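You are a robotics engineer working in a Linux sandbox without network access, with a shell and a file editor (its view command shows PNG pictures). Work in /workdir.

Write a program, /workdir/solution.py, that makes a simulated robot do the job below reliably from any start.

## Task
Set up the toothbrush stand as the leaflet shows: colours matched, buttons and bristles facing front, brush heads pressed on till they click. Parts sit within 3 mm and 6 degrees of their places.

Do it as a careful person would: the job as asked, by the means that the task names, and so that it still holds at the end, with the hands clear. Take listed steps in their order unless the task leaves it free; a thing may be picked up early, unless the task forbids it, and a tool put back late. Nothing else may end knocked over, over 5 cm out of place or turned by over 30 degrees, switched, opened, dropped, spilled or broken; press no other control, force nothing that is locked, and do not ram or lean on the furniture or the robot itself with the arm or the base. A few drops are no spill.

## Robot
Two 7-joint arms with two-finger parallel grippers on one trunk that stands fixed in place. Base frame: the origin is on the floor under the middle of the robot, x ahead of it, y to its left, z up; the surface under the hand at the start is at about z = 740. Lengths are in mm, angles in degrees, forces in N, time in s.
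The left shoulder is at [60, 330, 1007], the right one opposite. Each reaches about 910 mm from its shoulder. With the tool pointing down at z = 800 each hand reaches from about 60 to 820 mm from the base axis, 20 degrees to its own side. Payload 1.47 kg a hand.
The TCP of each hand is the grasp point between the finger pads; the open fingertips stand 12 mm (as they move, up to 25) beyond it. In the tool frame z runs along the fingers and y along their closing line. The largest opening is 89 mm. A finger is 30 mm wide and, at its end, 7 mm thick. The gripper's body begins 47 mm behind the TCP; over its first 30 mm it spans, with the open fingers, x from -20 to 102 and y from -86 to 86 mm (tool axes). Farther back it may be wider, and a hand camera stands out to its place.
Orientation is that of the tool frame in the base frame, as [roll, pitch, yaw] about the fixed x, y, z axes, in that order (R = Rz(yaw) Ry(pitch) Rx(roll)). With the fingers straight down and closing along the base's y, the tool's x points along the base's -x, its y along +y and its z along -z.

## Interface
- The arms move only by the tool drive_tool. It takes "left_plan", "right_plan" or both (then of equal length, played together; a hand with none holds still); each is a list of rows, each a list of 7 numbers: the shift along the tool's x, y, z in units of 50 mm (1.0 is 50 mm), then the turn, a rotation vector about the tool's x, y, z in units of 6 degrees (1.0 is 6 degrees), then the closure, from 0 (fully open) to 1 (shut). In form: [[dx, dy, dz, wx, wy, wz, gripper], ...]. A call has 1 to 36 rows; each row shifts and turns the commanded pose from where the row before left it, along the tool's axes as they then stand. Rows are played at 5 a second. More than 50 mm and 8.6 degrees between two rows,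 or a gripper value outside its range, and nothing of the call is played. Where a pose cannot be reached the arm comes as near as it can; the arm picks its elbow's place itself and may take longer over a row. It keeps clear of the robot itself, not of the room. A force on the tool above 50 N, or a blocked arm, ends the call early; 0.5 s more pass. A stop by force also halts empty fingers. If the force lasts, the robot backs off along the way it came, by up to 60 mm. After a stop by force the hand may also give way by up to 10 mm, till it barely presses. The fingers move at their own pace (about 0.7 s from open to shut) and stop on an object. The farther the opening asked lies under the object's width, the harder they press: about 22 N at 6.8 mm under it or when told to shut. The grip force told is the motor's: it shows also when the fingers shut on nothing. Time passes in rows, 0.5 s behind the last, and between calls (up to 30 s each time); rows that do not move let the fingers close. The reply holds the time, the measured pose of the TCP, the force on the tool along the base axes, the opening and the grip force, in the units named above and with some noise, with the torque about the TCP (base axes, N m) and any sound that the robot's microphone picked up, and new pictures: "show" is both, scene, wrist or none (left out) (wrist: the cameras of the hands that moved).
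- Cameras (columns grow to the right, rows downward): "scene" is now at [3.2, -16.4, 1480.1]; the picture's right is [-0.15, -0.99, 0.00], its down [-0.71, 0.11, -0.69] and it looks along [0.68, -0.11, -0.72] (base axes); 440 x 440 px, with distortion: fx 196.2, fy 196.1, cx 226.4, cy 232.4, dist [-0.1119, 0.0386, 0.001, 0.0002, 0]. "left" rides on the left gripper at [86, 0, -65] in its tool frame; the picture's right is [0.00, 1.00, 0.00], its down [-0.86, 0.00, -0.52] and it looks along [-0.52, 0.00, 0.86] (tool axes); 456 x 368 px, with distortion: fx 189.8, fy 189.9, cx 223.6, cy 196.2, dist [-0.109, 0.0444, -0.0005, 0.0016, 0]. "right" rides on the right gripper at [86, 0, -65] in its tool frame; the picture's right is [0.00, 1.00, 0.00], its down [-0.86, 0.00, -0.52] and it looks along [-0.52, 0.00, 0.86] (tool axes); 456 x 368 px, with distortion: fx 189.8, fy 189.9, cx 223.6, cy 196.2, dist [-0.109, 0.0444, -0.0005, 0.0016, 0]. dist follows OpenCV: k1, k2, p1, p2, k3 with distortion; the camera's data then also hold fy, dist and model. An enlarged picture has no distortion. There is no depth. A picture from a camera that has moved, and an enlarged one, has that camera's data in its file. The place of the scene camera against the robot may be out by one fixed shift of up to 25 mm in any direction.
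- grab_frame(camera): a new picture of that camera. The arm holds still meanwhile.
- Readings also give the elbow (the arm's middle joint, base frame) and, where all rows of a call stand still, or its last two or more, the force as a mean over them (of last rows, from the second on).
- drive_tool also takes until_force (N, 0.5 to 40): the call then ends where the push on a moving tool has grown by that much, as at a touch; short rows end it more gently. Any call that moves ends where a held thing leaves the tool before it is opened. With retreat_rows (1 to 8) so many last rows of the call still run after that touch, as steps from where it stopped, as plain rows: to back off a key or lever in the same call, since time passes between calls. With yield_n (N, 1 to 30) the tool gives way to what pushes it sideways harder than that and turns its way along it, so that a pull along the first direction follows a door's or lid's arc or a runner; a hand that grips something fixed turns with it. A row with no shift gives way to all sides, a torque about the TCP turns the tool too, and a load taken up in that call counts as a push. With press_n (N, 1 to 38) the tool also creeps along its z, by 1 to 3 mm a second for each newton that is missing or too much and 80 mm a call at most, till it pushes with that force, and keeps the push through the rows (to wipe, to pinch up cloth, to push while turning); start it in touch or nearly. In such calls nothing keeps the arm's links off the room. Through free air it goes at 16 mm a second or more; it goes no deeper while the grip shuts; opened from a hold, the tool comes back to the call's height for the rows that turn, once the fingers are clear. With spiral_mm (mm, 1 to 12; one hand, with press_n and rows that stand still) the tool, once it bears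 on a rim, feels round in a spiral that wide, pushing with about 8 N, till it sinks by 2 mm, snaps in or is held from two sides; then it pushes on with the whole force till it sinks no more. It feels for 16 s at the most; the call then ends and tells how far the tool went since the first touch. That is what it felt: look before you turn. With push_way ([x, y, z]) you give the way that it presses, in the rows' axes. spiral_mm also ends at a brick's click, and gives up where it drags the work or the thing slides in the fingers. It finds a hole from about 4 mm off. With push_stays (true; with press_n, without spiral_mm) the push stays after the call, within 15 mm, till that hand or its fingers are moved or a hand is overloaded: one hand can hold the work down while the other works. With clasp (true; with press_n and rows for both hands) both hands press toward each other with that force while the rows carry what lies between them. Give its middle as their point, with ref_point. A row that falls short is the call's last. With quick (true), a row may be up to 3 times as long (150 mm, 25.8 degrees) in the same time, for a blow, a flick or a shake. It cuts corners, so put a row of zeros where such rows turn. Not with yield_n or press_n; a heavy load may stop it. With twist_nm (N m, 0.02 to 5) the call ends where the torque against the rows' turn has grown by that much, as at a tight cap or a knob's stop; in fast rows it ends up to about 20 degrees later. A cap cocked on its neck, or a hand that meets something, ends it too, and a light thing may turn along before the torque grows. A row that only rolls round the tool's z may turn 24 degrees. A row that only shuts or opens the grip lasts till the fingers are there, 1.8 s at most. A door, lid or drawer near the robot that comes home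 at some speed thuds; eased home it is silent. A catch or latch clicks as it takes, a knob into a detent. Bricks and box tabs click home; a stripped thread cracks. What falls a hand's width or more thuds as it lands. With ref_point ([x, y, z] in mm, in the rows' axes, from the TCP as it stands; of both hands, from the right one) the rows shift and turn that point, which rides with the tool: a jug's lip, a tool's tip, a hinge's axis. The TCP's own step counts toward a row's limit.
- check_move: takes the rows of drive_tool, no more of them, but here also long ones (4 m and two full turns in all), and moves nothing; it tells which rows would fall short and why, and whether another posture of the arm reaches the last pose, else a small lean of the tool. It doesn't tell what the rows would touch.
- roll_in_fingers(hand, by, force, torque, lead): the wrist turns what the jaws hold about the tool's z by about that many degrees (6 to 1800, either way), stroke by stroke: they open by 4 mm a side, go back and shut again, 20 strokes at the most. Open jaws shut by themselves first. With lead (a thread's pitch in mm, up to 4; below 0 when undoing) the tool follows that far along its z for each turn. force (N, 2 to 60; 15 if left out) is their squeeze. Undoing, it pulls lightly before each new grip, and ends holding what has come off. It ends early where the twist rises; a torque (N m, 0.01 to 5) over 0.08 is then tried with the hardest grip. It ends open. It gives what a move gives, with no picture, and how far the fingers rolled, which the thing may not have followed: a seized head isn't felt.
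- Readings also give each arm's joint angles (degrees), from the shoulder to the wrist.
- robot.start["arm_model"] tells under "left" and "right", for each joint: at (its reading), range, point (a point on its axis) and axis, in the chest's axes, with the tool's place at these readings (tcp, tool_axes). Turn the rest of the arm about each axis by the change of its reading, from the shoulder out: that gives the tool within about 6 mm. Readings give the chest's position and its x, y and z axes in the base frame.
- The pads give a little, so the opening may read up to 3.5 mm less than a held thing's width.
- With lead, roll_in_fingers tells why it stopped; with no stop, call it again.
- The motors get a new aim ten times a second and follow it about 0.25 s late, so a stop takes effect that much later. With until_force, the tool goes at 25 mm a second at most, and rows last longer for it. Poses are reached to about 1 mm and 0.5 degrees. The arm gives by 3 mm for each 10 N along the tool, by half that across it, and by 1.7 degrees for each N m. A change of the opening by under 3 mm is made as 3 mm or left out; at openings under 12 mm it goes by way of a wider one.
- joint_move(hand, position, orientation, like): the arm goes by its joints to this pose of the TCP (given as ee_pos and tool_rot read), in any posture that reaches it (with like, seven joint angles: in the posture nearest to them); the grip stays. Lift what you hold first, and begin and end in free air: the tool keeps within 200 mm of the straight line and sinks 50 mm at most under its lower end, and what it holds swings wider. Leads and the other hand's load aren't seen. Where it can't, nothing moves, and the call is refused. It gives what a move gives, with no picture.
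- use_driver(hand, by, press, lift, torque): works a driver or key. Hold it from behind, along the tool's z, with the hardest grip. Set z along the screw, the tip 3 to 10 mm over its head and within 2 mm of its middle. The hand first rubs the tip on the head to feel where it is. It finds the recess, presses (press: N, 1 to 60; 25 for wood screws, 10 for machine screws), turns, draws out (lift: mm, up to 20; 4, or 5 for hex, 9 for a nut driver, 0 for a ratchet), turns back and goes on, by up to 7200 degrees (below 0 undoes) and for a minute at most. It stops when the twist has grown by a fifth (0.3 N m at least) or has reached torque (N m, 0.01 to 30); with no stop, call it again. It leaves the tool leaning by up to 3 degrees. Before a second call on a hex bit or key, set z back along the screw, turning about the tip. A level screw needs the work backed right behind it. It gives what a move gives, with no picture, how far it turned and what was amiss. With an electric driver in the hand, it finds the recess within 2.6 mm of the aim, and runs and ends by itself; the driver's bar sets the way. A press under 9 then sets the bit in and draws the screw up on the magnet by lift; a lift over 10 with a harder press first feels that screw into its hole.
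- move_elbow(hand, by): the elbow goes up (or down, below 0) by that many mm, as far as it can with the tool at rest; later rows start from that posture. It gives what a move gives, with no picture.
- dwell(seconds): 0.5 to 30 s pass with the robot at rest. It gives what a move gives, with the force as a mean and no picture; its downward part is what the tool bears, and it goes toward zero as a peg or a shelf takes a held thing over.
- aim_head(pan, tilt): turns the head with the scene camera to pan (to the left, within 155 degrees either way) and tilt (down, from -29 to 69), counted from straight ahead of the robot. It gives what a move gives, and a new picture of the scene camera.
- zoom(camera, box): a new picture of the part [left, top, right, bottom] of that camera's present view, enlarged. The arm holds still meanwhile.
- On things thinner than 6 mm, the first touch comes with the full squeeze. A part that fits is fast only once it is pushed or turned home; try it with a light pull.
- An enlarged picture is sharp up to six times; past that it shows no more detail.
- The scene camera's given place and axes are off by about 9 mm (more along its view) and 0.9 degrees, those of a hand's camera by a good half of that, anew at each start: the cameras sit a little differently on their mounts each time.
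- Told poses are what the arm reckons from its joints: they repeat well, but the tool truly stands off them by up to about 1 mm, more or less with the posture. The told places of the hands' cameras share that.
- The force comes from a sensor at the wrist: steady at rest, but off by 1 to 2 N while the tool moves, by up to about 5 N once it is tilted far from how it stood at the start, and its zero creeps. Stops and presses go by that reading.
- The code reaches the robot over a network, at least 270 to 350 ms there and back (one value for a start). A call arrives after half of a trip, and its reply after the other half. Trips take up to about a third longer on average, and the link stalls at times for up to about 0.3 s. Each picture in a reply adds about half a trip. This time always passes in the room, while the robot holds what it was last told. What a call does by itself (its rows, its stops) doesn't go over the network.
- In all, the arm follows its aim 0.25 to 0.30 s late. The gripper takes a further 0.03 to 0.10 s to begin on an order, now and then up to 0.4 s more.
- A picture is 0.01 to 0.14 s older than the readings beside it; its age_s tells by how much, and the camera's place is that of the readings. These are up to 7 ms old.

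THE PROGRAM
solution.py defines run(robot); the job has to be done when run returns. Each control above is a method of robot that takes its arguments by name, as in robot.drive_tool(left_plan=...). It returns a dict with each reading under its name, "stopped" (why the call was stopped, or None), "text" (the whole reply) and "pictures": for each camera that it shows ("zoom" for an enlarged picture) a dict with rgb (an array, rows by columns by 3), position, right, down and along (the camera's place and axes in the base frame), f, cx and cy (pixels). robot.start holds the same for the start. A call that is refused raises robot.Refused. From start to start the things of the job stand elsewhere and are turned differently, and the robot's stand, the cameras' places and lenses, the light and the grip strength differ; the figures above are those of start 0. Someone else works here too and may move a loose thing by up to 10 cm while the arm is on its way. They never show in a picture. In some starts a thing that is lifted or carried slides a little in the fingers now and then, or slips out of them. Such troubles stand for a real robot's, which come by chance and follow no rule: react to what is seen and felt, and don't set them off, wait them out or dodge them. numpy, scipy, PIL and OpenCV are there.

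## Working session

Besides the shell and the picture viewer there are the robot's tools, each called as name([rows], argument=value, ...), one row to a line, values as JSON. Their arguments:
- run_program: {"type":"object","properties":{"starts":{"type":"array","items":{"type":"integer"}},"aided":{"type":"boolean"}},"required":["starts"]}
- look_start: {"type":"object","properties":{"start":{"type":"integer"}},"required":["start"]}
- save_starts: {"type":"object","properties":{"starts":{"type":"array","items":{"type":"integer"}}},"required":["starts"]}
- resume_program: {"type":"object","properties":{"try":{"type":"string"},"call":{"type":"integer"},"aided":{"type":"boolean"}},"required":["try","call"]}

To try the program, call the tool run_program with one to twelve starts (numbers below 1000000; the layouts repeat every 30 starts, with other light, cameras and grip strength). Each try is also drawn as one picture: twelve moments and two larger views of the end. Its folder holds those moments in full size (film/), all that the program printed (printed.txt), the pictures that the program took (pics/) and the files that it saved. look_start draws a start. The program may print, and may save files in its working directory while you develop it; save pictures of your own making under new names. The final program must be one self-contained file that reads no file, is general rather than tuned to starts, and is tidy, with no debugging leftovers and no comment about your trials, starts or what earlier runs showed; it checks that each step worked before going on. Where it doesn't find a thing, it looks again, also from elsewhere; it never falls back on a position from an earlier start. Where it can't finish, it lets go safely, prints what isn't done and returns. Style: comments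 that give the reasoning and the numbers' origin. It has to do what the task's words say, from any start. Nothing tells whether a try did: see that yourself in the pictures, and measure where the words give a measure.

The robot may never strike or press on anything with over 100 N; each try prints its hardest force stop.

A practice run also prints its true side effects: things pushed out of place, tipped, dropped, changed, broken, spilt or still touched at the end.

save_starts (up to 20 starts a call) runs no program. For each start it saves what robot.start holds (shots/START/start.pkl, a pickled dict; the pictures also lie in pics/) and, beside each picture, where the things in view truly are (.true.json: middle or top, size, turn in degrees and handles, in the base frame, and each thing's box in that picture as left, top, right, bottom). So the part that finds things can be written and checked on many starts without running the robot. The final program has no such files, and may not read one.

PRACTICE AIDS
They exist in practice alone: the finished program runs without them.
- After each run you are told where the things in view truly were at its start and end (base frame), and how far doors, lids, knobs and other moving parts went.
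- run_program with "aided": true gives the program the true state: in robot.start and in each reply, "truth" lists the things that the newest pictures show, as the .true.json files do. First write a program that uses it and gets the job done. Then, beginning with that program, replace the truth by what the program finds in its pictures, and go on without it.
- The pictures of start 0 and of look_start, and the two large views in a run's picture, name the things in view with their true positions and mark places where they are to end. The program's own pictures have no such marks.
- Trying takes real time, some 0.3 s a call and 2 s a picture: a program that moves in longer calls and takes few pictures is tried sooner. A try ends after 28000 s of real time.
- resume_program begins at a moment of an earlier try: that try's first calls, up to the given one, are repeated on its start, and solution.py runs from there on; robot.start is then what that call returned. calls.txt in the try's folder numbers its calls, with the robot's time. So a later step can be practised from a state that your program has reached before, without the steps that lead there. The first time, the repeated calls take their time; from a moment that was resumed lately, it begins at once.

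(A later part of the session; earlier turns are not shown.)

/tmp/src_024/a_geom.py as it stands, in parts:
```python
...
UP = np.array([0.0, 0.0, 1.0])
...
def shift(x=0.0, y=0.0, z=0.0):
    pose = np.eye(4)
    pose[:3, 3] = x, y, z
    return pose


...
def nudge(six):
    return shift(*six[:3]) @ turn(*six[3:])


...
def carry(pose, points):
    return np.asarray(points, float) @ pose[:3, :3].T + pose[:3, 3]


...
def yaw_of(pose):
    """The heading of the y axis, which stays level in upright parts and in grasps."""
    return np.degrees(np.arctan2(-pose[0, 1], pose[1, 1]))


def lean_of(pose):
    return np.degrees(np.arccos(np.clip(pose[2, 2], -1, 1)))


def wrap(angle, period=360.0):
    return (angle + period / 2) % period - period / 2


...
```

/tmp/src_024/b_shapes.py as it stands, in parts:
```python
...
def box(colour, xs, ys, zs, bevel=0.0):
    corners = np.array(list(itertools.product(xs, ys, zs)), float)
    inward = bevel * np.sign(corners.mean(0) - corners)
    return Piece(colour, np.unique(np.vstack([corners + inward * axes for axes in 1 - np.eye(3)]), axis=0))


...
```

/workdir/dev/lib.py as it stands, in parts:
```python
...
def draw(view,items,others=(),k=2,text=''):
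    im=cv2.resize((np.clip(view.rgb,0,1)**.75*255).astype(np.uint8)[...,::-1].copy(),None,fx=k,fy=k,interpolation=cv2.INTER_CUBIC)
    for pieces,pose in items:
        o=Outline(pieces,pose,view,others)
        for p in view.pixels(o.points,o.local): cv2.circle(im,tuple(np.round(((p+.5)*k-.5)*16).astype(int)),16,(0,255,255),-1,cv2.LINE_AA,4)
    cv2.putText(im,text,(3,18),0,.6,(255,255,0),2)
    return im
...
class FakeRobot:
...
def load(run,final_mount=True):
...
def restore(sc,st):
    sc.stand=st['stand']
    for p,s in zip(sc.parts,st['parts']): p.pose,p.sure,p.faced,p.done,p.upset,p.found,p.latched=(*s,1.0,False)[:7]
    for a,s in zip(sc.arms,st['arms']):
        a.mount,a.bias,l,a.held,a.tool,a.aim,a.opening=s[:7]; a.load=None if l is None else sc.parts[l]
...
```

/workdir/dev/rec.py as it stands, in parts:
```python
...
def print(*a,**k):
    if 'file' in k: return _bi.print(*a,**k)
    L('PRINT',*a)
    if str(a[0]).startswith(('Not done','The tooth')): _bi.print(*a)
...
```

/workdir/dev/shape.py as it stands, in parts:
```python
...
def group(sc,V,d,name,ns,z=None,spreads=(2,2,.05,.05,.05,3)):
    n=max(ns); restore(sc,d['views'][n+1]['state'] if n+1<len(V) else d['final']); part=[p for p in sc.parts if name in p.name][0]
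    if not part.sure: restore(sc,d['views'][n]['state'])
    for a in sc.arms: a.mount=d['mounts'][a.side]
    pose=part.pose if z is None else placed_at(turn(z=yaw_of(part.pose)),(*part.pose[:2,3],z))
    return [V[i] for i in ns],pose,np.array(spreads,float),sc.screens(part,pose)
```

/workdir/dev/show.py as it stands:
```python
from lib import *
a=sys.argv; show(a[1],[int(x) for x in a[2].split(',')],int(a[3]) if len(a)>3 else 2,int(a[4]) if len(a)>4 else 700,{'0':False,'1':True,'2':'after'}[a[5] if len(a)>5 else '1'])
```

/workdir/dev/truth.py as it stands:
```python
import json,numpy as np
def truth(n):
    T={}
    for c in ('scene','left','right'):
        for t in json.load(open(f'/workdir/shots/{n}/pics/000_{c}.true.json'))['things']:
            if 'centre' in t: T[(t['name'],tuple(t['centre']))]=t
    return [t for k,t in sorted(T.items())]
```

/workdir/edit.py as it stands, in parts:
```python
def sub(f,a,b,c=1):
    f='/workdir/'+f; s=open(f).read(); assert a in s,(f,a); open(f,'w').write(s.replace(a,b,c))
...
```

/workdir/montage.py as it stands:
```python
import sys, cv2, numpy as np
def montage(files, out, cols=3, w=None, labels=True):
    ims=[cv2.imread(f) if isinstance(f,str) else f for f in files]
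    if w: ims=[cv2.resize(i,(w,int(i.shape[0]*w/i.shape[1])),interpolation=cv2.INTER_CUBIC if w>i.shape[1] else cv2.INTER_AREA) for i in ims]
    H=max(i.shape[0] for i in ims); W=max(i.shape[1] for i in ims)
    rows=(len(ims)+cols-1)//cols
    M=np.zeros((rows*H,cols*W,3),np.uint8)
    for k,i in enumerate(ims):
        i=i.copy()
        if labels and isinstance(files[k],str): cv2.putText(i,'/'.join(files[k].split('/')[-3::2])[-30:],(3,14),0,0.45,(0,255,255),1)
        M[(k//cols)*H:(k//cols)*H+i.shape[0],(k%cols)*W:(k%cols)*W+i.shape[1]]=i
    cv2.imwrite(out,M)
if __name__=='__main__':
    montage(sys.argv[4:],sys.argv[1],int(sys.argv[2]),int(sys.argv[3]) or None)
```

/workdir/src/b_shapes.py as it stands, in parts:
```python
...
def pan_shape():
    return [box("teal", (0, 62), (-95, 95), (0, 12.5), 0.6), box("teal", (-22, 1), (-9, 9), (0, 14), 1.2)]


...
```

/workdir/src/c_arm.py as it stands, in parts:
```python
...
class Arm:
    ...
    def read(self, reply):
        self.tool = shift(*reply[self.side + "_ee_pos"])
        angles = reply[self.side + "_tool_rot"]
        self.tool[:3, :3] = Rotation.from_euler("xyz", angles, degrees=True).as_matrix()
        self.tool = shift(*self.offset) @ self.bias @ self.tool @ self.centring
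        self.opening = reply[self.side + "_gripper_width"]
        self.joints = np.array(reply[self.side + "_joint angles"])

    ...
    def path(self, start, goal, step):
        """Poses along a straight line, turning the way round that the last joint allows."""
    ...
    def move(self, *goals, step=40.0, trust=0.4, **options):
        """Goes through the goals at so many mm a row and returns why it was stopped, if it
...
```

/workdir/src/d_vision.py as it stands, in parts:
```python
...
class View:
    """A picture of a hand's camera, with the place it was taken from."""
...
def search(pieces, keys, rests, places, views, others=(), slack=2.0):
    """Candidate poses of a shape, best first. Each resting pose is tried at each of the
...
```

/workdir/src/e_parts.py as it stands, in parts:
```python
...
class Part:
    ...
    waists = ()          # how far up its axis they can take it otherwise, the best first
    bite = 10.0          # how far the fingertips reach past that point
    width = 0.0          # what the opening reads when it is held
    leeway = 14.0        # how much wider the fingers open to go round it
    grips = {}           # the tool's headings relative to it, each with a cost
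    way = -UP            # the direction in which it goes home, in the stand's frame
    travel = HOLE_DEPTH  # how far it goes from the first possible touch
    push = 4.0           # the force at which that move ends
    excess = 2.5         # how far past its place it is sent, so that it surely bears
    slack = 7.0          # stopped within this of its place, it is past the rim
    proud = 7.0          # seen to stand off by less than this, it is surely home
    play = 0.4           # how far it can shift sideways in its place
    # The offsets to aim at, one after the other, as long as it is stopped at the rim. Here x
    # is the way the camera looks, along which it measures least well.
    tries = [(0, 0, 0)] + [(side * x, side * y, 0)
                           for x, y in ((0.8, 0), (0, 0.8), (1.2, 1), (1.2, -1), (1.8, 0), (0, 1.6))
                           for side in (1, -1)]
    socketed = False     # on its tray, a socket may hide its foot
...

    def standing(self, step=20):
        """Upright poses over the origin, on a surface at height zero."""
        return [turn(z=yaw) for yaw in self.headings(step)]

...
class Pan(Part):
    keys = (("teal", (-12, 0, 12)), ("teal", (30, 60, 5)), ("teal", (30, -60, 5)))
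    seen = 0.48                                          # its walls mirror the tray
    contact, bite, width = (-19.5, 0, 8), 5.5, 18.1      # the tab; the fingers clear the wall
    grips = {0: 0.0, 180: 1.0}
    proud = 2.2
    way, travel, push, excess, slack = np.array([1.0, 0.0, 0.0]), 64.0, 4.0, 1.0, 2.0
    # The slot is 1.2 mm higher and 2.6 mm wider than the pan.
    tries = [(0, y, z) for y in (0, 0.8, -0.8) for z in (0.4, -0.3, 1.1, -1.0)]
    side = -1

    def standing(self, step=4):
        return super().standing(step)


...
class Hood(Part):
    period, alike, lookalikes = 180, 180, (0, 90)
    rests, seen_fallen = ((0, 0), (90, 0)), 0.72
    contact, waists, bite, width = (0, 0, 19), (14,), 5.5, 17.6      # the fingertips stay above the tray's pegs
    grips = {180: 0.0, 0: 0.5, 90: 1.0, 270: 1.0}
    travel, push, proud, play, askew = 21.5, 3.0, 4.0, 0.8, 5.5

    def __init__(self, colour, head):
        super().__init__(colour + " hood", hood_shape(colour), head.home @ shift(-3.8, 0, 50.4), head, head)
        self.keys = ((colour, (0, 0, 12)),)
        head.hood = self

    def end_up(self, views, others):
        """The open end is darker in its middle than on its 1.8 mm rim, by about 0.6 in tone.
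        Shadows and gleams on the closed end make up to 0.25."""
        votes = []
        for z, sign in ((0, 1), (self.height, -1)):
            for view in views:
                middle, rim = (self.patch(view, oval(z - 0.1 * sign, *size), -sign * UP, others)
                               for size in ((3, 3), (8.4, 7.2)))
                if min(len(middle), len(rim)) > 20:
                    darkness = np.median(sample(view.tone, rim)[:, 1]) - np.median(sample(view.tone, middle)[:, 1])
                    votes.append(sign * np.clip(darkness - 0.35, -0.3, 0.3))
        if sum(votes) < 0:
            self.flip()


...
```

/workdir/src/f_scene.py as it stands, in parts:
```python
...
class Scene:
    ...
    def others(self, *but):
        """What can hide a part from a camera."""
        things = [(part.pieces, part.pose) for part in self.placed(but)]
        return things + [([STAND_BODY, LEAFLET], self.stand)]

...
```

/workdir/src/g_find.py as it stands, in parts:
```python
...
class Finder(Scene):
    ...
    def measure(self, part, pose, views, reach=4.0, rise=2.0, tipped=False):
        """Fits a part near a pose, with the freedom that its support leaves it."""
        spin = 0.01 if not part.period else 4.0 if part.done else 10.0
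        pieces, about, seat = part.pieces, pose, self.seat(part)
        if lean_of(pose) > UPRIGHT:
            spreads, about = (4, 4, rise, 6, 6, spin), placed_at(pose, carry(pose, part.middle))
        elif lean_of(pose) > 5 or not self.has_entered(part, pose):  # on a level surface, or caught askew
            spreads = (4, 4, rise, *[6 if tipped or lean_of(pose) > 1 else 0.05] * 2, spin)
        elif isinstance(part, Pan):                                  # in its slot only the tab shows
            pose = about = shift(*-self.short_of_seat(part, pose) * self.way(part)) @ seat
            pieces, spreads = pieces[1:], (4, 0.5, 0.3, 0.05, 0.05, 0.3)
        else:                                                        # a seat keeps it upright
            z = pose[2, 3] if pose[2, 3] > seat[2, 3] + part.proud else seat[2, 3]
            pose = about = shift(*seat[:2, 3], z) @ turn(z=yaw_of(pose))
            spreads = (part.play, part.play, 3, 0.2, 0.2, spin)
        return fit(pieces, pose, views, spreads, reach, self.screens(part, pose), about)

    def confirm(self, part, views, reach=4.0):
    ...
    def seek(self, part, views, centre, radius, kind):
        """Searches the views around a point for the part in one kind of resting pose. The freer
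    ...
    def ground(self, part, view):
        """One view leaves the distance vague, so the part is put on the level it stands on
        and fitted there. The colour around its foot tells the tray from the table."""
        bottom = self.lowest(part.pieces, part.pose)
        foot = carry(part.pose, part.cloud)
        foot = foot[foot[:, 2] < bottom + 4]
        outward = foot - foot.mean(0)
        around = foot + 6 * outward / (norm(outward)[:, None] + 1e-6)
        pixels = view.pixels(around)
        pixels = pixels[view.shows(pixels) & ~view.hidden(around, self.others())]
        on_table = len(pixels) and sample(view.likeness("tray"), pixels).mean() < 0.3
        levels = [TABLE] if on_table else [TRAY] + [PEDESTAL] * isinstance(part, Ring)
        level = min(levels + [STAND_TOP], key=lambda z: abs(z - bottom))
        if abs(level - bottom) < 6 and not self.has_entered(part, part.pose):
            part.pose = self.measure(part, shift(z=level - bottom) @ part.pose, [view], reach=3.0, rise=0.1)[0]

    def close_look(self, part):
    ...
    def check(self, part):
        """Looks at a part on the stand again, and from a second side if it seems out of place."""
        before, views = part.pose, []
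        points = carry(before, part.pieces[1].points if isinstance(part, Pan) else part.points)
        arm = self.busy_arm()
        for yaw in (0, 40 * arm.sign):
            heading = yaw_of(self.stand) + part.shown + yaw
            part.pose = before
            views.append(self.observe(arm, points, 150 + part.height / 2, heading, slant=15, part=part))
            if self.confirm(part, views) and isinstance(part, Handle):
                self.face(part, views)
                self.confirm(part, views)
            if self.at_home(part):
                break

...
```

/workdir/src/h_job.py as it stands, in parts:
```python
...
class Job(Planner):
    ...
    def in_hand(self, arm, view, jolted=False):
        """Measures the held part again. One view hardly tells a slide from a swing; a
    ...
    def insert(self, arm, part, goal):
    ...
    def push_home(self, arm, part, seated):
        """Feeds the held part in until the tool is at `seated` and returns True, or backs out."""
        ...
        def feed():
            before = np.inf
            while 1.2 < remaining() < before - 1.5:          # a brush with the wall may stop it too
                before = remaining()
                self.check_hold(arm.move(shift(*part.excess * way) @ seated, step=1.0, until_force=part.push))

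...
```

```bash
cd /workdir/dev; export OMP_NUM_THREADS=1; cat > t33.py <<'E'
from lib import *
import re
for f in sorted(sum((glob.glob(f'/workdir/runs/{r}_start*/log.txt') for r in sys.argv[1].split(',')),[])):
    s=open(f).read()
    for m in re.finditer(r'> insert (\w+) ([^\n]*)\n(.*?)(?=\n  [>P])',s,re.S):
        b=m.group(3); ps=re.findall(r'> push_home.*?\n(.*?)< push_home (\w+)',b,re.S)
        if len(ps)<int(sys.argv[2]): continue
        out=[]
        for body,ok in ps:
            q=re.findall(r"until_force.*?\} \[(.*?)\]",body); x=np.array(q[0].split(),float); out.append((x,ok))
        print(f.split('/')[-2],m.group(1),m.group(2),' '.join('(%.1f,%.1f,%.0f)'%tuple(x-out[-1][0]) for x,ok in out[:-1]),out[-1][1])
        print('    aims',[' '.join('%.1f'%float(v) for v in a.split()[:3]) for a in re.findall(r'< aim_at_seat \[(.*?)\]',b)],'tilt',re.findall(r'in_hand.*?tilt (\d+)',b))
E
python3 t33.py 024,026 4; cd ../runs;  awk '/> install drip pan/{f=1} f&&/> install paste/{exit} f' 026_start41/log.txt | grep -v "> at_home\|> plan\|> confirm\|fit \[" | cut -c1-170 | sed -n 1,62p | grep "plan\|#.*until\|confirm\|ground\|PRINT"
```

```text
024_start44 left pink name ring (2.4,-1.4,19) (1.1,-0.4,19) (2.4,-1.4,19) (0.9,-1.1,19) (2.3,0.4,19) (0.4,-0.9,19) (3.1,-0.7,19) (1.9,1.1,19) (1.4,-3.0,19) True
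    aims ['477.4 65.8 918.4', '477.2 66.3 918.0', '477.5 66.3 918.2'] tilt ['173', '174', '174']
024_start60 right drip pan (-31.4,0.5,0) (-31.3,0.5,-0) (-26.0,0.9,1) (-30.6,0.7,-1) True
    aims ['525.5 -35.9 773.7', '525.6 -35.9 773.7'] tilt ['0', '1']
026_start32 left blue handle (0.6,-0.5,18) (1.2,-0.7,18) (2.1,-1.7,18) (1.5,-1.7,17) (2.4,-0.4,18) (-2.1,-0.6,18) True
    aims ['477.2 36.4 878.7', '478.7 35.4 881.2', '476.3 37.0 879.1'] tilt ['1', '2', '10']
026_start39 right paste tube (1.2,1.0,17) (1.6,1.4,18) (1.2,2.2,18) (1.4,2.1,18) (0.0,1.8,18) (0.7,-0.2,17) (-0.2,2.8,18) True
    aims ['541.3 103.0 873.3', '541.4 103.1 874.6', '541.2 102.8 875.0'] tilt ['0', '0', '0']
026_start63 left pink name ring (1.3,0.5,0) (1.1,0.5,0) (1.6,1.4,0) (1.5,0.6,0) (0.8,2.1,0) True
    aims ['428.6 114.5 918.1', '428.6 114.5 918.0', '428.4 114.4 918.0'] tilt ['5', '5', '5']
  < plan (right,[-19.5   0.   27.5   0.  180.    0. ],[396.62  63.13 746.3   -0.    -0.     0.08])  
    < confirm True pose [ 292.57 -218.22  742.71    0.01    0.     -2.99] yaw -3.0 f0.58 mine-true [ 2.54 -1.27 -1.29] dyaw 1.0 tilt 0 
    > ground drip pan
    < ground None pose [ 296.14 -219.96  744.03    0.01    0.01   -0.05] yaw -0.0 f0.58 mine-true [ 6.14 -1.98  0.03] dyaw 4.0 tilt 0 
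    # 70 t 137.6 drive r 6 {'until_force': 4} [ 276.3 -218.4  781.4] F [ 0.  -0.3  1.3] w 31.6 stopped in row 6  
  PRINT drip pan: the fingers met something
    < confirm True pose [ 290.38 -218.79  743.78   -0.      0.01   -4.14] yaw -4.1 f0.76 mine-true [ 0.33 -2.24 -0.22] dyaw -0.1 tilt 0 
  < plan (right,[-19.5   0.   27.5   0.  180.    0. ],[396.62  63.13 746.3   -0.    -0.     0.08])  
    < confirm True pose [ 291.55 -217.48  742.62    0.      0.01   -4.02] yaw -4.0 f0.62 mine-true [ 1.51 -0.88 -1.38] dyaw -0.0 tilt 0 
    > ground drip pan
    < ground None pose [ 295.99 -220.23  744.03    0.      0.01   -0.04] yaw -0.0 f0.62 mine-true [ 5.99 -2.24  0.02] dyaw 4.0 tilt 0 
  < plan (right,[-19.5  -0.   27.5  -0.  180.    0. ],[396.62  63.13 746.3   -0.    -0.     0.08])  
    < confirm True pose [ 296.99 -218.51  742.93   -0.      0.01   -0.49] yaw -0.5 f0.48 mine-true [ 6.99 -0.68 -1.08] dyaw 3.5 tilt 0 
    > ground drip pan
```

```bash
cd /workdir/dev; export OMP_NUM_THREADS=1; awk '/> install drip pan/{f=1} f&&/> install paste/{exit} f' ../runs/026_start41/log.txt | grep -n "view\|ground None\|pick None\|in_hand True" | cut -c1-170; python3 show.py 026_start41 20,25 2 700 2
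```

```text
9:      view 19 call 64
12:    view 20 call 67
17:    < ground None pose [ 296.14 -219.96  744.03    0.01    0.01   -0.05] yaw -0.0 f0.58 mine-true [ 6.14 -1.98  0.03] dyaw 4.0 tilt 0 
28:    view 21 call 74
31:    view 22 call 78
33:    view 23 call 81
54:      view 24 call 88
57:    view 25 call 91
62:    < ground None pose [ 295.99 -220.23  744.03    0.      0.01   -0.04] yaw -0.0 f0.62 mine-true [ 5.99 -2.24  0.02] dyaw 4.0 tilt 0 
71:    view 26 call 98
76:    < ground None pose [ 299.03 -217.9   740.03   -0.      0.01   -0.  ] yaw -0.0 f0.48 mine-true [ 9.03  0.1  -3.98] dyaw 4.0 tilt 0 
87:    view 27 call 105
89:    view 28 call 108
91:    view 29 call 111
112:      view 30 call 118
115:    view 31 call 121
120:    < ground None pose [ 290.56 -218.54  744.05    0.01    0.02   -4.04] yaw -4.0 f0.66 mine-true [ 0.51 -1.95  0.04] dyaw -0.0 tilt 0 
126:  < pick None held [ -18.59    0.01   28.11    0.17 -179.78    0.49] 
130:      view 32 call 128
133:      < in_hand True held [ -18.49   -0.06   27.38    0.25 -179.05    0.39] mine-true [-0.67 -1.82  0.56] dyaw -0.3 tilt 0 
148:      view 33 call 138
```

View /workdir/tmp/t.png

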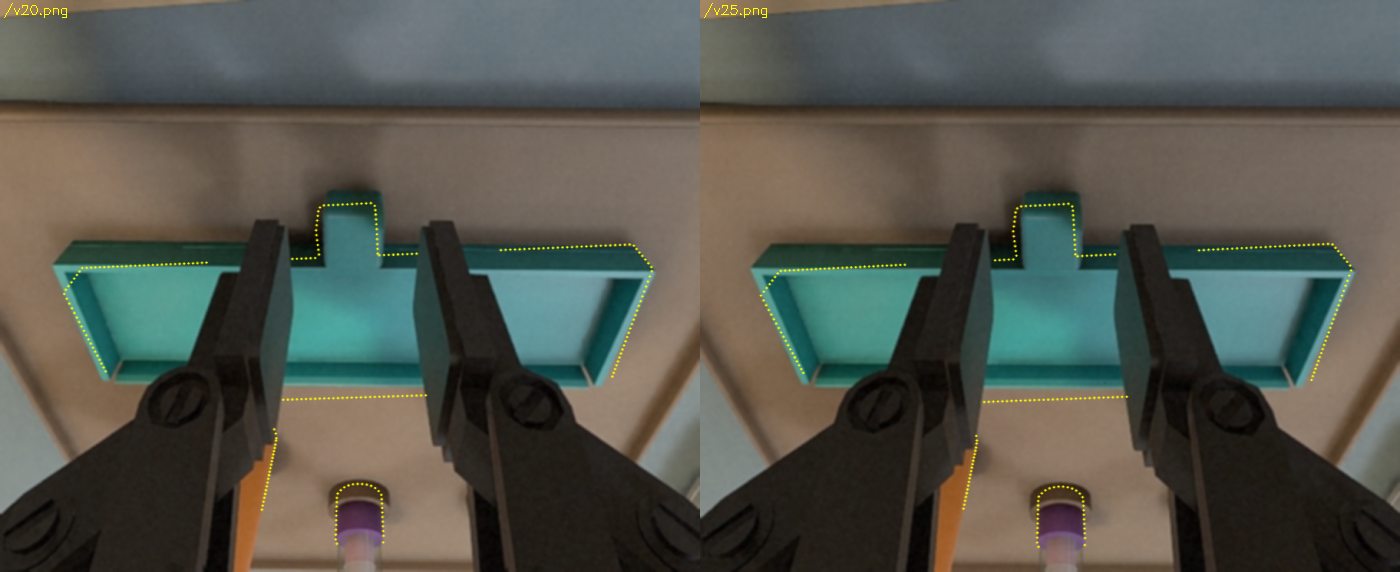

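```bash
cd /workdir/dev; export OMP_NUM_THREADS=1; cat > t34.py <<'E'
from lib import *
import re,os
cache='/tmp/panviews.pkl'
runs=[f.split('/')[-2] for r in ('019','020','023','024','026') for f in sorted(glob.glob(f'/workdir/runs/{r}_start*/log.txt'))]
def view(d,n,sc):
    r=d['views'][n]; a=[a for a in sc.arms if a.side==r['side']][0]
    restore(sc,r['state']); a.white=r['white']; a.tool=r['tool']; a.bias=r['bias']; a.opening=r['opening']; a.mount=d['mounts'][a.side]
    return View({**r['pic'],'rgb':cv2.imdecode(r['pic']['rgb'],1)},a)
body,tab=box("teal",(0,62),(-95,95),(0,12.5),.6),box("teal",(-22,1),(-9,9),(0,14),1.2)
top=box("any",(0.3,61.7),(-94.7,94.7),(12.49,12.51)); inner=box("any",(2.8,59.2),(-92.2,92.2),(12.5,12.53))
shapes={'old':[body,tab],'top':[body,top,tab],'both':[body,top,inner,tab]}
if __name__=='__main__':
  R={k:[] for k in shapes}; sc=Job(FakeRobot()); rng=np.random.default_rng(0)
  for run in runs:
    s=open(f'/workdir/runs/{run}/log.txt').read()
    m=re.search(r'> approach \w+ drip pan.*?view (\d+) call \d+\n\s+> confirm drip pan',s,re.S)
    if not m or not os.path.exists(f'/workdir/runs/{run}/rec.pkl'): continue
    d=pickle.load(open(f'/workdir/runs/{run}/rec.pkl','rb')); n=int(m.group(1))
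    if 'white' not in d['views'][n]: continue
    v=view(d,n,sc); p=sc.parts[0]; start=p.pose
    T=[t for t in d['views'][n]['truth'] if 'drip pan' in t['name']]
    if not T: continue
    for k,sh in shapes.items():
        p.pieces=sh; out=[]
        for j in range(4):
            p.pose=start@nudge(np.r_[rng.normal(0,1.5,3),0,0,rng.normal(0,.7)]*(j>0)); p.sure=True
            sc.confirm(p,[v],5.0); f=p.found*p.sure; sc.ground(p,v)
            out.append((*(carry(p.pose,p.middle)-T[0]['centre']),wrap(yaw_of(p.pose)-T[0]['yaw']-90),f))
        R[k].append(out)
  for k,v in R.items():
    v=np.array(v); print(k,len(v),'sd',v.reshape(-1,5).std(0),'mean',v.reshape(-1,5).mean(0),'minf',np.sort(v[...,4].ravel())[:5],'bad',((np.abs(v[...,3])>1.2)|(v[...,:2].std(1,keepdims=True).max(-1)>1)).sum())
E
python3 t34.py
```

```text
old 50 sd [8.68 6.85 0.75 0.69 0.26] mean [-1.23 -0.45 -0.07 -0.06  0.76] minf [0. 0. 0. 0. 0.] bad 28
top 50 sd [8.62 6.83 0.53 0.32 0.22] mean [-1.35 -0.45 -0.03 -0.12  0.77] minf [0. 0. 0. 0. 0.] bad 8
both 50 sd [8.62 6.75 0.69 0.32 0.21] mean [-1.34 -0.39 -0.02 -0.1   0.77] minf [0. 0. 0. 0. 0.] bad 16
```

```bash
cd /workdir/dev; export OMP_NUM_THREADS=1; cat >> t34.py <<'E'
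  a,b=np.array(R['old']),np.array(R['top'])
  for i in range(len(a)):
    if min(a[i,:,4].min(),b[i,:,4].min())<.55 or np.abs(b[i,:,3]).max()>1 or b[i,:,:2].std(0).max()>.7: print(i,'old f',a[i,:,4],'yaw',a[i,:,3],'top f',b[i,:,4],'yaw',b[i,:,3],'x',b[i,:,0])
E
python3 t34.py | tail -n +4; cat t18.py; cat t25.py
```

```text
10 old f [0.57 0.56 0.57 0.57] yaw [-0.53 -0.53 -0.53 -0.53] top f [0.57 0.6  0.6  0.59] yaw [-0.53 -0.53 -0.53 -0.54] x [-2.82 -2.79 -2.82 -2.89]
15 old f [0. 0. 0. 0.] yaw [-1.71 -1.53 -0.65 -1.69] top f [0. 0. 0. 0.] yaw [-0.11 -2.   -0.12 -0.1 ] x [-2.85 -5.11 -2.99 -2.86]
26 old f [0. 0. 0. 0.] yaw [-0.41  6.21 -0.4   4.35] top f [0. 0. 0. 0.] yaw [-0.37 -0.37  1.93 -0.37] x [5.34 5.06 2.48 5.18]
36 old f [0.67 0.67 0.   0.73] yaw [-0.44 -0.44 -0.4  -0.44] top f [0.79 0.79 0.79 0.79] yaw [-0.47 -0.47 -0.47 -0.47] x [1.1  1.1  1.1  1.11]
38 old f [0.6  0.59 0.66 0.  ] yaw [0.21 0.22 0.22 0.09] top f [0.7  0.71 0.7  0.72] yaw [0.23 0.23 0.23 0.23] x [0.37 0.37 0.37 0.37]
39 old f [0. 0. 0. 0.] yaw [-0.78 -0.73 -0.54 -0.78] top f [0. 0. 0. 0.] yaw [-0.85 -0.73 -0.81 -0.84] x [-60.78 -60.72 -60.87 -60.78]
40 old f [0.61 0.   0.59 0.  ] yaw [0.24 0.32 0.24 0.34] top f [0.73 0.73 0.73 0.72] yaw [0.19 0.19 0.19 0.19] x [1.41 1.41 1.41 1.41]
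44 old f [0.58 0.61 0.   0.61] yaw [ 3.95 -0.03 -0.13 -0.04] top f [0.72 0.72 0.72 0.72] yaw [-0.05 -0.05 -0.05 -0.05] x [0.3 0.3 0.3 0.3]
"""t18.py RUN [fresh]: replays all surveys, lists disagreements with the truth"""
from lib import *
import re,multiprocessing as mp
from plansim import KIND
def one(run):
    sc,V,d=load(run); L=open(f'/workdir/runs/{run}/log.txt').read().split('\n'); out=[]; k=0
    for i,l in enumerate(L):
        m=re.match(r'\s*> survey (\S+) (\S+)',l)
        if not m: continue
        ns=[int(x.split()[1]) for x in L[i:i+45] if re.match(r'\s*view',x)][:3]
        if len(ns)<3 or k>7: continue
        k+=1; restore(sc,d['views'][ns[2]]['state']); c=carry(sc.stand,(float(m.group(1)),float(m.group(2)),0))
        if len(sys.argv)>2:
            for p in sc.parts:
                if not p.done: p.sure=False; p.upset=True
        t0=time.time(); sc.take_stock([V[n] for n in ns],c); T=[t for t in d['views'][ns[2]]['truth'] if 'centre' in t]; bad=[]
        for p in sc.parts:
            if p.done: continue
            ts=[t for t in T if KIND[type(p).__name__] in t['name']]
            if p.sure and ts and np.abs(p.pose[:2,3]-c[:2]).max()<200:
                q=carry(p.pose,p.middle); t=min(ts,key=lambda t:norm(t['centre']-q))
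                if norm(t['centre']-q)>6 or abs(t['tilt']-lean_of(p.pose))>5: bad.append('%s off %.0f lean %.0f/%d f%.2f'%(p.name,norm(t['centre']-q),lean_of(p.pose),t['tilt'],p.found))
        for t in T:
            if any(v in t['name'] for v in KIND.values()) and np.abs(t['centre'][:2]-c[:2]).max()<150 and not any(p.sure and norm(carry(p.pose,p.middle)-t['centre'])<8 for p in sc.parts): bad.append('MISSED %s %s %d'%(t['name'],t['centre'],t['tilt']))
        out.append('v%d(%.0fs)%s'%(ns[0],time.time()-t0,bad or ''))
    return run+' '+' '.join(out)
if __name__=='__main__':
    cv2.setNumThreads(1)
    for r in map(one,[f.split('/')[-1] for f in sorted(glob.glob(f'/workdir/runs/{sys.argv[1]}*'))]): print(r,flush=True)
from lib import *
import re
NAMES={'pan':'drip pan','tube':'paste tube','timer':'sand timer','beaker':'beaker','handle':'toothbrush handle','ring':'name ring','head':'brush head','hood':'bristle hood'}
for run in sys.argv[1:]:
    sc,V,d=load(run); prev=None; out=[]
    for n,(v,r) in enumerate(zip(V,d['views'])):
        a=r['state']['arms'][int(r['side']=='left')]
        if a[2] is None: prev=None; continue
        if prev==a[2]: continue
        prev=a[2]; restore(sc,r['state']); arm=v.arm; arm.taken=arm.held.copy(); part=arm.load
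        nxt=d['views'][n+1]['state']['arms'][int(r['side']=='left')][3]
        seen=sc.in_hand(arm,v)
        new=v.tool@arm.held; tk=v.tool@arm.taken
        ts=[t for t in r['truth'] if NAMES[type(part).__name__.lower()] in t['name']]
        c=carry(new,part.middle); t=min(ts,key=lambda t:norm(t['centre']-c))
        ch=c-carry(tk,part.middle); foot=norm(new[:2,3]-tk[:2,3])
        if not seen or abs((c-t['centre'])[2])>1.8 or norm(ch)>1.8 or foot>1.5: out.append('  v%d %s seen %d change %s foot %.1f err %s tilt %s'%(n,part.name[-12:],seen,ch.round(1),foot,(c-t['centre']).round(1),t['tilt']))
    print(run); print('\n'.join(out))
```

```bash
cd /workdir; cat > /tmp/e.py <<'E'
import sys; sys.path.insert(0,'/workdir')
from edit import *
B,V,P,F,G,H,A='src/b_shapes.py','src/d_vision.py','src/e_parts.py','src/f_scene.py','src/g_find.py','src/h_job.py','src/c_arm.py'
sub(B,'''    return [box("teal", (0, 62), (-95, 95), (0, 12.5), 0.6), box("teal", (-22, 1), (-9, 9), (0, 14), 1.2)]''',
'''    """Its body, the bright rim that could else pass for the dark wall's foot, and its tab."""
    return [box("teal", (0, 62), (-95, 95), (0, 12.5), 0.6), box("any", (0.3, 61.7), (-94.7, 94.7), (12.49, 12.51)),
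            box("teal", (-22, 1), (-9, 9), (0, 14), 1.2)]''')
sub(G,'pieces, spreads = pieces[1:],','pieces, spreads = pieces[-1:],')
sub(G,'part.pieces[1].points if','part.pieces[-1].points if')
sub(G,'''            part.pose = self.measure(part, shift(z=level - bottom) @ part.pose, [view], reach=3.0, rise=0.1)[0]
''','''            pose, found = self.measure(part, shift(z=level - bottom) @ part.pose, [view], reach=3.0, rise=0.1)
            if found > part.found - 0.15:
                part.pose = pose
''')
sub(P,'''    excess = 2.5         # how far past its place it is sent, so that it surely bears
''','''    excess = -2.5 * UP   # how far past its place it is sent, so that it surely bears
''')
sub(P,'''    proud = 2.2
    way, travel, push, excess, slack = np.array([1.0, 0.0, 0.0]), 64.0, 4.0, 1.0, 2.0
''','''    way = excess = np.array([1.0, 0.0, 0.0])
    travel, slack, proud = 64.0, 2.0, 2.2
''')
sub(P,'''    travel, push, proud, play, askew = 21.5, 3.0, 4.0, 0.8, 5.5
''','''    travel, push, proud, play, askew = 21.5, 3.0, 4.0, 0.8, 5.5
    # Let go, it tips forward until its wall meets the bristles, so that gap is closed on the way.
    excess = np.array([1.3, 0.0, -2.5])
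''')
sub(H,'''            before = np.inf
            while''','''            before, beyond = np.inf, shift(*self.stand[:3, :3] @ part.excess) @ seated
            while''')
sub(H,'arm.move(shift(*part.excess * way) @ seated, step=1.0','arm.move(beyond, step=1.0')
E
python3 /tmp/e.py; cd dev; export OMP_NUM_THREADS=1; cat > t35.py <<'E'
from t34 import *
sc=Job(FakeRobot()); i=0; ims=[]
for run in runs:
    s=open(f'/workdir/runs/{run}/log.txt').read()
    m=re.search(r'> approach \w+ drip pan.*?view (\d+) call \d+\n\s+> confirm drip pan',s,re.S)
    if not m or not os.path.exists(f'/workdir/runs/{run}/rec.pkl'): continue
    if i in (10,15,26):
        d=pickle.load(open(f'/workdir/runs/{run}/rec.pkl','rb')); n=int(m.group(1)); v=view(d,n,sc); p=sc.parts[0]
        pose,f=sc.measure(p,p.pose,[v],5); print(run,n,f); cv2.imwrite(f'/tmp/p{i}.png',draw(v,[(p.pieces,pose)],sc.others(p)))
    i+=1
E
python3 t35.py; python3 ../montage.py ../tmp/t.png 3 480 /tmp/p10.png /tmp/p15.png /tmp/p26.png
```

```text
019_start8 20 0.5693238935658604
020_start12 20 0.4200339448086883
023_start6 20 0.4318300728124734
```

View /workdir/tmp/t.png

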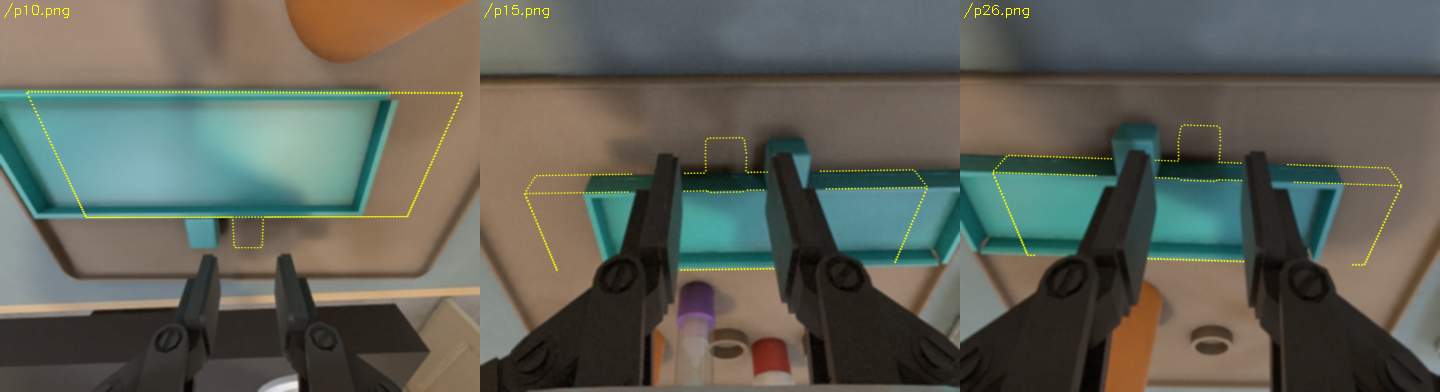

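```bash
cd /workdir/dev; export OMP_NUM_THREADS=1; cat > t35.py <<'E'
from t34 import *
sc=Job(FakeRobot()); A=[];S=[];H=[];E=[]
for run in runs:
    s=open(f'/workdir/runs/{run}/log.txt').read()
    m=re.search(r'> approach \w+ drip pan.*?view (\d+) call \d+\n\s+> confirm drip pan',s,re.S)
    if not m or not os.path.exists(f'/workdir/runs/{run}/rec.pkl'): continue
    d=pickle.load(open(f'/workdir/runs/{run}/rec.pkl','rb')); n=int(m.group(1)); v=view(d,n,sc); p=sc.parts[0]
    A.append(sc.measure(p,p.pose,[v],5)[1])
    ns=[int(x) for x in re.findall(r'view (\d+)',s[s.index('> survey -10 -290'):])[:3]]
    vs=[view(d,n,sc) for n in ns]; p.sure=False; p.pose=None; p.upset=False; p.seen=.3
    sc.seek(p,vs,carry(sc.stand,(-10,-290,0)),200,'standing'); S.append(p.found*p.sure)
    T=[t for t in d['views'][ns[2]]['truth'] if 'drip pan' in t['name']][0]
    E.append((*(carry(p.pose,p.middle)-T['centre']),wrap(yaw_of(p.pose)-T['yaw']-90)))
    m=re.search(r'> aim_at_seat \w+ drip pan\n\s+view (\d+)',s)
    if m:
        n=int(m.group(1)); v=view(d,n,sc); arm=v.arm; r=[]
        T=[t for t in d['views'][n]['truth'] if 'drip pan' in t['name']][0]; h=arm.held.copy()
        for k in ('old','top'):
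            p.pieces=shapes[k]; arm.taken=arm.held=h.copy(); sc.in_hand(arm,v); q=v.tool@arm.held
            r.append((*(carry(q,p.middle)-T['centre']),wrap(yaw_of(q)-T['yaw']-90),lean_of(q)-T['tilt']))
        H.append(r)
print('approach',np.sort(A)[:14]); print('survey',np.sort(S)[:14],np.abs(E).max(0)); H=np.array(H); print(H.mean(0),H.std(0),sep='\n')
E
python3 t35.py
```

```text
approach [0.12 0.42 0.43 0.57 0.66 0.7  0.71 0.72 0.72 0.72 0.72 0.73 0.73 0.75]
survey [0.8  0.81 0.81 0.81 0.81 0.83 0.83 0.83 0.84 0.84 0.84 0.84 0.85 0.85] [2.78 2.36 1.27 0.54]
[[-0.29  0.04  0.08 -0.    0.27]
 [-0.23  0.05 -0.08  0.01  0.56]]
[[1.09 1.09 0.45 0.17 0.99]
 [1.09 1.1  0.64 0.17 0.96]]
```

```bash
cd /workdir; sed -i '/seen = 0.48 .*its walls mirror the tray/d' src/e_parts.py; cd dev; export OMP_NUM_THREADS=1; cat > t36.py <<'E'
from t34 import *
sc=Job(FakeRobot()); out=[]
var={'old':[body,tab]}
for z in (12,12.5,13): var['z%.1f'%z]=[body,box("any",(0.3,61.7),(-94.7,94.7),(z-.01,z+.01)),tab]
for run in runs:
    s=open(f'/workdir/runs/{run}/log.txt').read()
    m=re.search(r'> insert \w+ drip pan\n\s+> aim_at_seat \w+ drip pan\n\s+view (\d+)(.*?)\n  [>P]',s,re.S)
    if not m or not os.path.exists(f'/workdir/runs/{run}/rec.pkl') or run<'02': continue
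    d=pickle.load(open(f'/workdir/runs/{run}/rec.pkl','rb')); n=int(m.group(1)); v=view(d,n,sc); p=sc.parts[0]; arm=v.arm; h=arm.held.copy()
    ps=re.findall(r'> push_home.*?\n(.*?)< push_home (\w+)',m.group(2),re.S); r=[]
    for k,sh in var.items():
        p.pieces=sh; arm.taken=arm.held=h.copy(); sc.in_hand(arm,v); q=v.tool@arm.held; q0=v.tool@h
        r.append((carry(q,(62,0,0))[2]-carry(q0,(62,0,0))[2],np.degrees(q[2,0]-q0[2,0])))
    r=np.array(r); out.append(r); print(run,len(ps),'lead dz',r[:,0],'pitch',r[:,1])
print(np.median(out,0).T)
E
python3 t36.py
```

```text
020_start0 1 lead dz [ 0.46 -0.12 -0.36 -0.54] pitch [ 0.07 -0.93 -0.99 -0.82]
020_start1 1 lead dz [ 0.52 -1.59 -1.85 -1.91] pitch [ 0.26 -1.78 -1.84 -1.46]
020_start10 1 lead dz [ 0.01  0.04 -0.25 -0.43] pitch [ 0.07 -0.13 -0.22 -0.21]
020_start12 2 lead dz [-2.6  -2.23 -2.82  2.15] pitch [1.75 3.36 3.95 7.75]
020_start14 1 lead dz [-0.38 -0.24 -0.41 -0.55] pitch [-0.5  -0.55 -0.45 -0.22]
020_start2 3 lead dz [ 0.56  0.6   0.32 -3.21] pitch [ 1.12  0.97  0.85 -0.84]
020_start3 1 lead dz [-0.46 -0.36 -0.53 -0.67] pitch [-0.61 -0.76 -0.66 -0.44]
020_start5 1 lead dz [-0.12 -0.01 -0.18 -0.34] pitch [-0.63 -0.72 -0.59 -0.4 ]
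023_start11 1 lead dz [ 0.15  0.16 -0.08 -0.26] pitch [-0.01 -0.19 -0.22 -0.04]
023_start13 1 lead dz [-0.06  0.07 -0.11 -0.28] pitch [-0.57 -0.62 -0.51 -0.33]
023_start30 1 lead dz [ 0.04 -0.04 -0.3  -0.45] pitch [-0.07 -0.38 -0.45 -0.27]
023_start35 1 lead dz [-0.46 -0.34 -0.51 -0.68] pitch [-0.63 -0.71 -0.57 -0.4 ]
023_start4 1 lead dz [ 0.2   0.32  0.15 -0.01] pitch [0.84 0.75 0.87 1.02]
023_start42 1 lead dz [ 0.09  0.2   0.02 -0.12] pitch [-0.4  -0.5  -0.38 -0.19]
023_start6 1 lead dz [-0.19 -0.05 -0.22 -0.35] pitch [-0.33 -0.38 -0.23 -0.03]
023_start7 1 lead dz [-0.05  0.03 -0.14 -0.27] pitch [-0.72 -0.86 -0.74 -0.56]
023_start8 1 lead dz [-0.28 -0.16 -0.33 -0.48] pitch [-0.33 -0.44 -0.32 -0.14]
023_start9 3 lead dz [-2.69 -2.04 -2.11 -2.65] pitch [-1.85 -0.92 -0.7  -1.29]
024_start31 1 lead dz [ 0.48 -2.04 -2.13 -2.37] pitch [ 0.1  -2.74 -2.66 -1.99]
024_start33 1 lead dz [-0.46 -0.36 -0.53 -0.64] pitch [-0.71 -0.86 -0.71 -0.49]
024_start36 1 lead dz [-0.48 -0.36 -0.53 -0.69] pitch [-0.65 -0.77 -0.64 -0.48]
024_start38 3 lead dz [ 0.76  0.45  0.2  -0.04] pitch [ 0.1  -0.62 -0.68 -0.62]
024_start40 1 lead dz [-0.19 -3.69 -3.81 -3.92] pitch [ 0.3  -3.35 -3.49 -3.36]
024_start43 1 lead dz [ 0.19 -0.13 -0.4  -0.32] pitch [ 0.09 -0.5  -0.57 -0.09]
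024_start44 1 lead dz [-0.25 -0.14 -0.31 -0.47] pitch [-0.54 -0.65 -0.53 -0.34]
024_start60 5 lead dz [0.37 0.35 0.1  0.04] pitch [-0.06 -0.28 -0.35 -0.07]
024_start62 1 lead dz [-4.82 -4.73 -4.92 -5.06] pitch [-3.15 -3.33 -3.22 -3.06]
024_start67 2 lead dz [-0.83 -0.75 -0.93 -1.06] pitch [-0.67 -0.83 -0.73 -0.52]
026_start32 1 lead dz [-0.37 -0.24 -0.43 -0.57] pitch [-0.49 -0.59 -0.48 -0.3 ]
026_start34 1 lead dz [0.58 1.08 0.85 1.25] pitch [0.17 0.98 0.97 1.92]
026_start37 1 lead dz [-5.05 -5.04 -5.06 -5.08] pitch [-3.55 -3.81 -3.5  -3.14]
026_start39 3 lead dz [0.48 0.68 0.42 0.21] pitch [0.66 0.82 0.73 0.74]
026_start41 1 lead dz [-0.06  0.02 -0.14 -0.29] pitch [-0.73 -0.9  -0.74 -0.58]
026_start61 3 lead dz [ 0.8   0.88  0.62 -3.36] pitch [ 0.96  0.87  0.8  -1.16]
026_start63 1 lead dz [-5.65 -5.58 -5.72 -5.72] pitch [-4.2  -4.42 -4.23 -3.83]
026_start65 1 lead dz [-0.45 -0.36 -0.53 -0.66] pitch [-0.61 -0.74 -0.62 -0.41]
026_start66 1 lead dz [-0.45 -0.3  -0.48 -0.62] pitch [-0.6  -0.64 -0.52 -0.32]
026_start68 3 lead dz [-4.04 -4.03 -4.27 -4.43] pitch [-3.07 -3.26 -3.3  -3.29]
[[-0.15 -0.15 -0.38 -0.54]
 [-0.44 -0.65 -0.57 -0.41]]
```

```bash
cd /workdir/dev; export OMP_NUM_THREADS=1; cat > t37.py <<'E'
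from t34 import *
sc=Job(FakeRobot()); fs=[]
for run in ('024_start40','024_start31','026_start39'):
    s=open(f'/workdir/runs/{run}/log.txt').read()
    m=re.search(r'> insert \w+ drip pan\n\s+> aim_at_seat \w+ drip pan\n\s+view (\d+)',s,re.S)
    d=pickle.load(open(f'/workdir/runs/{run}/rec.pkl','rb')); n=int(m.group(1)); v=view(d,n,sc); p=sc.parts[0]; arm=v.arm; h=arm.held.copy()
    print(run,[ (t['tilt'],t['foot_top_z']) for t in d['views'][n]['truth'] if 'drip pan' in t['name']])
    for k in ('old','top'):
        p.pieces=shapes[k]; arm.taken=arm.held=h.copy(); sc.in_hand(arm,v); f=f'/tmp/{run[-2:]}{k}.png'; fs.append(f)
        cv2.imwrite(f,draw(v,[(p.pieces,v.tool@arm.held)],sc.others(p)))
import subprocess; subprocess.run(['python3','../montage.py','../tmp/t.png','2','700']+fs)
E
python3 t37.py
```

```text
024_start40 [(0, [745.0, 760.0])]
024_start31 [(0, [746.0, 760.0])]
026_start39 [(0, [746.0, 760.0])]
```

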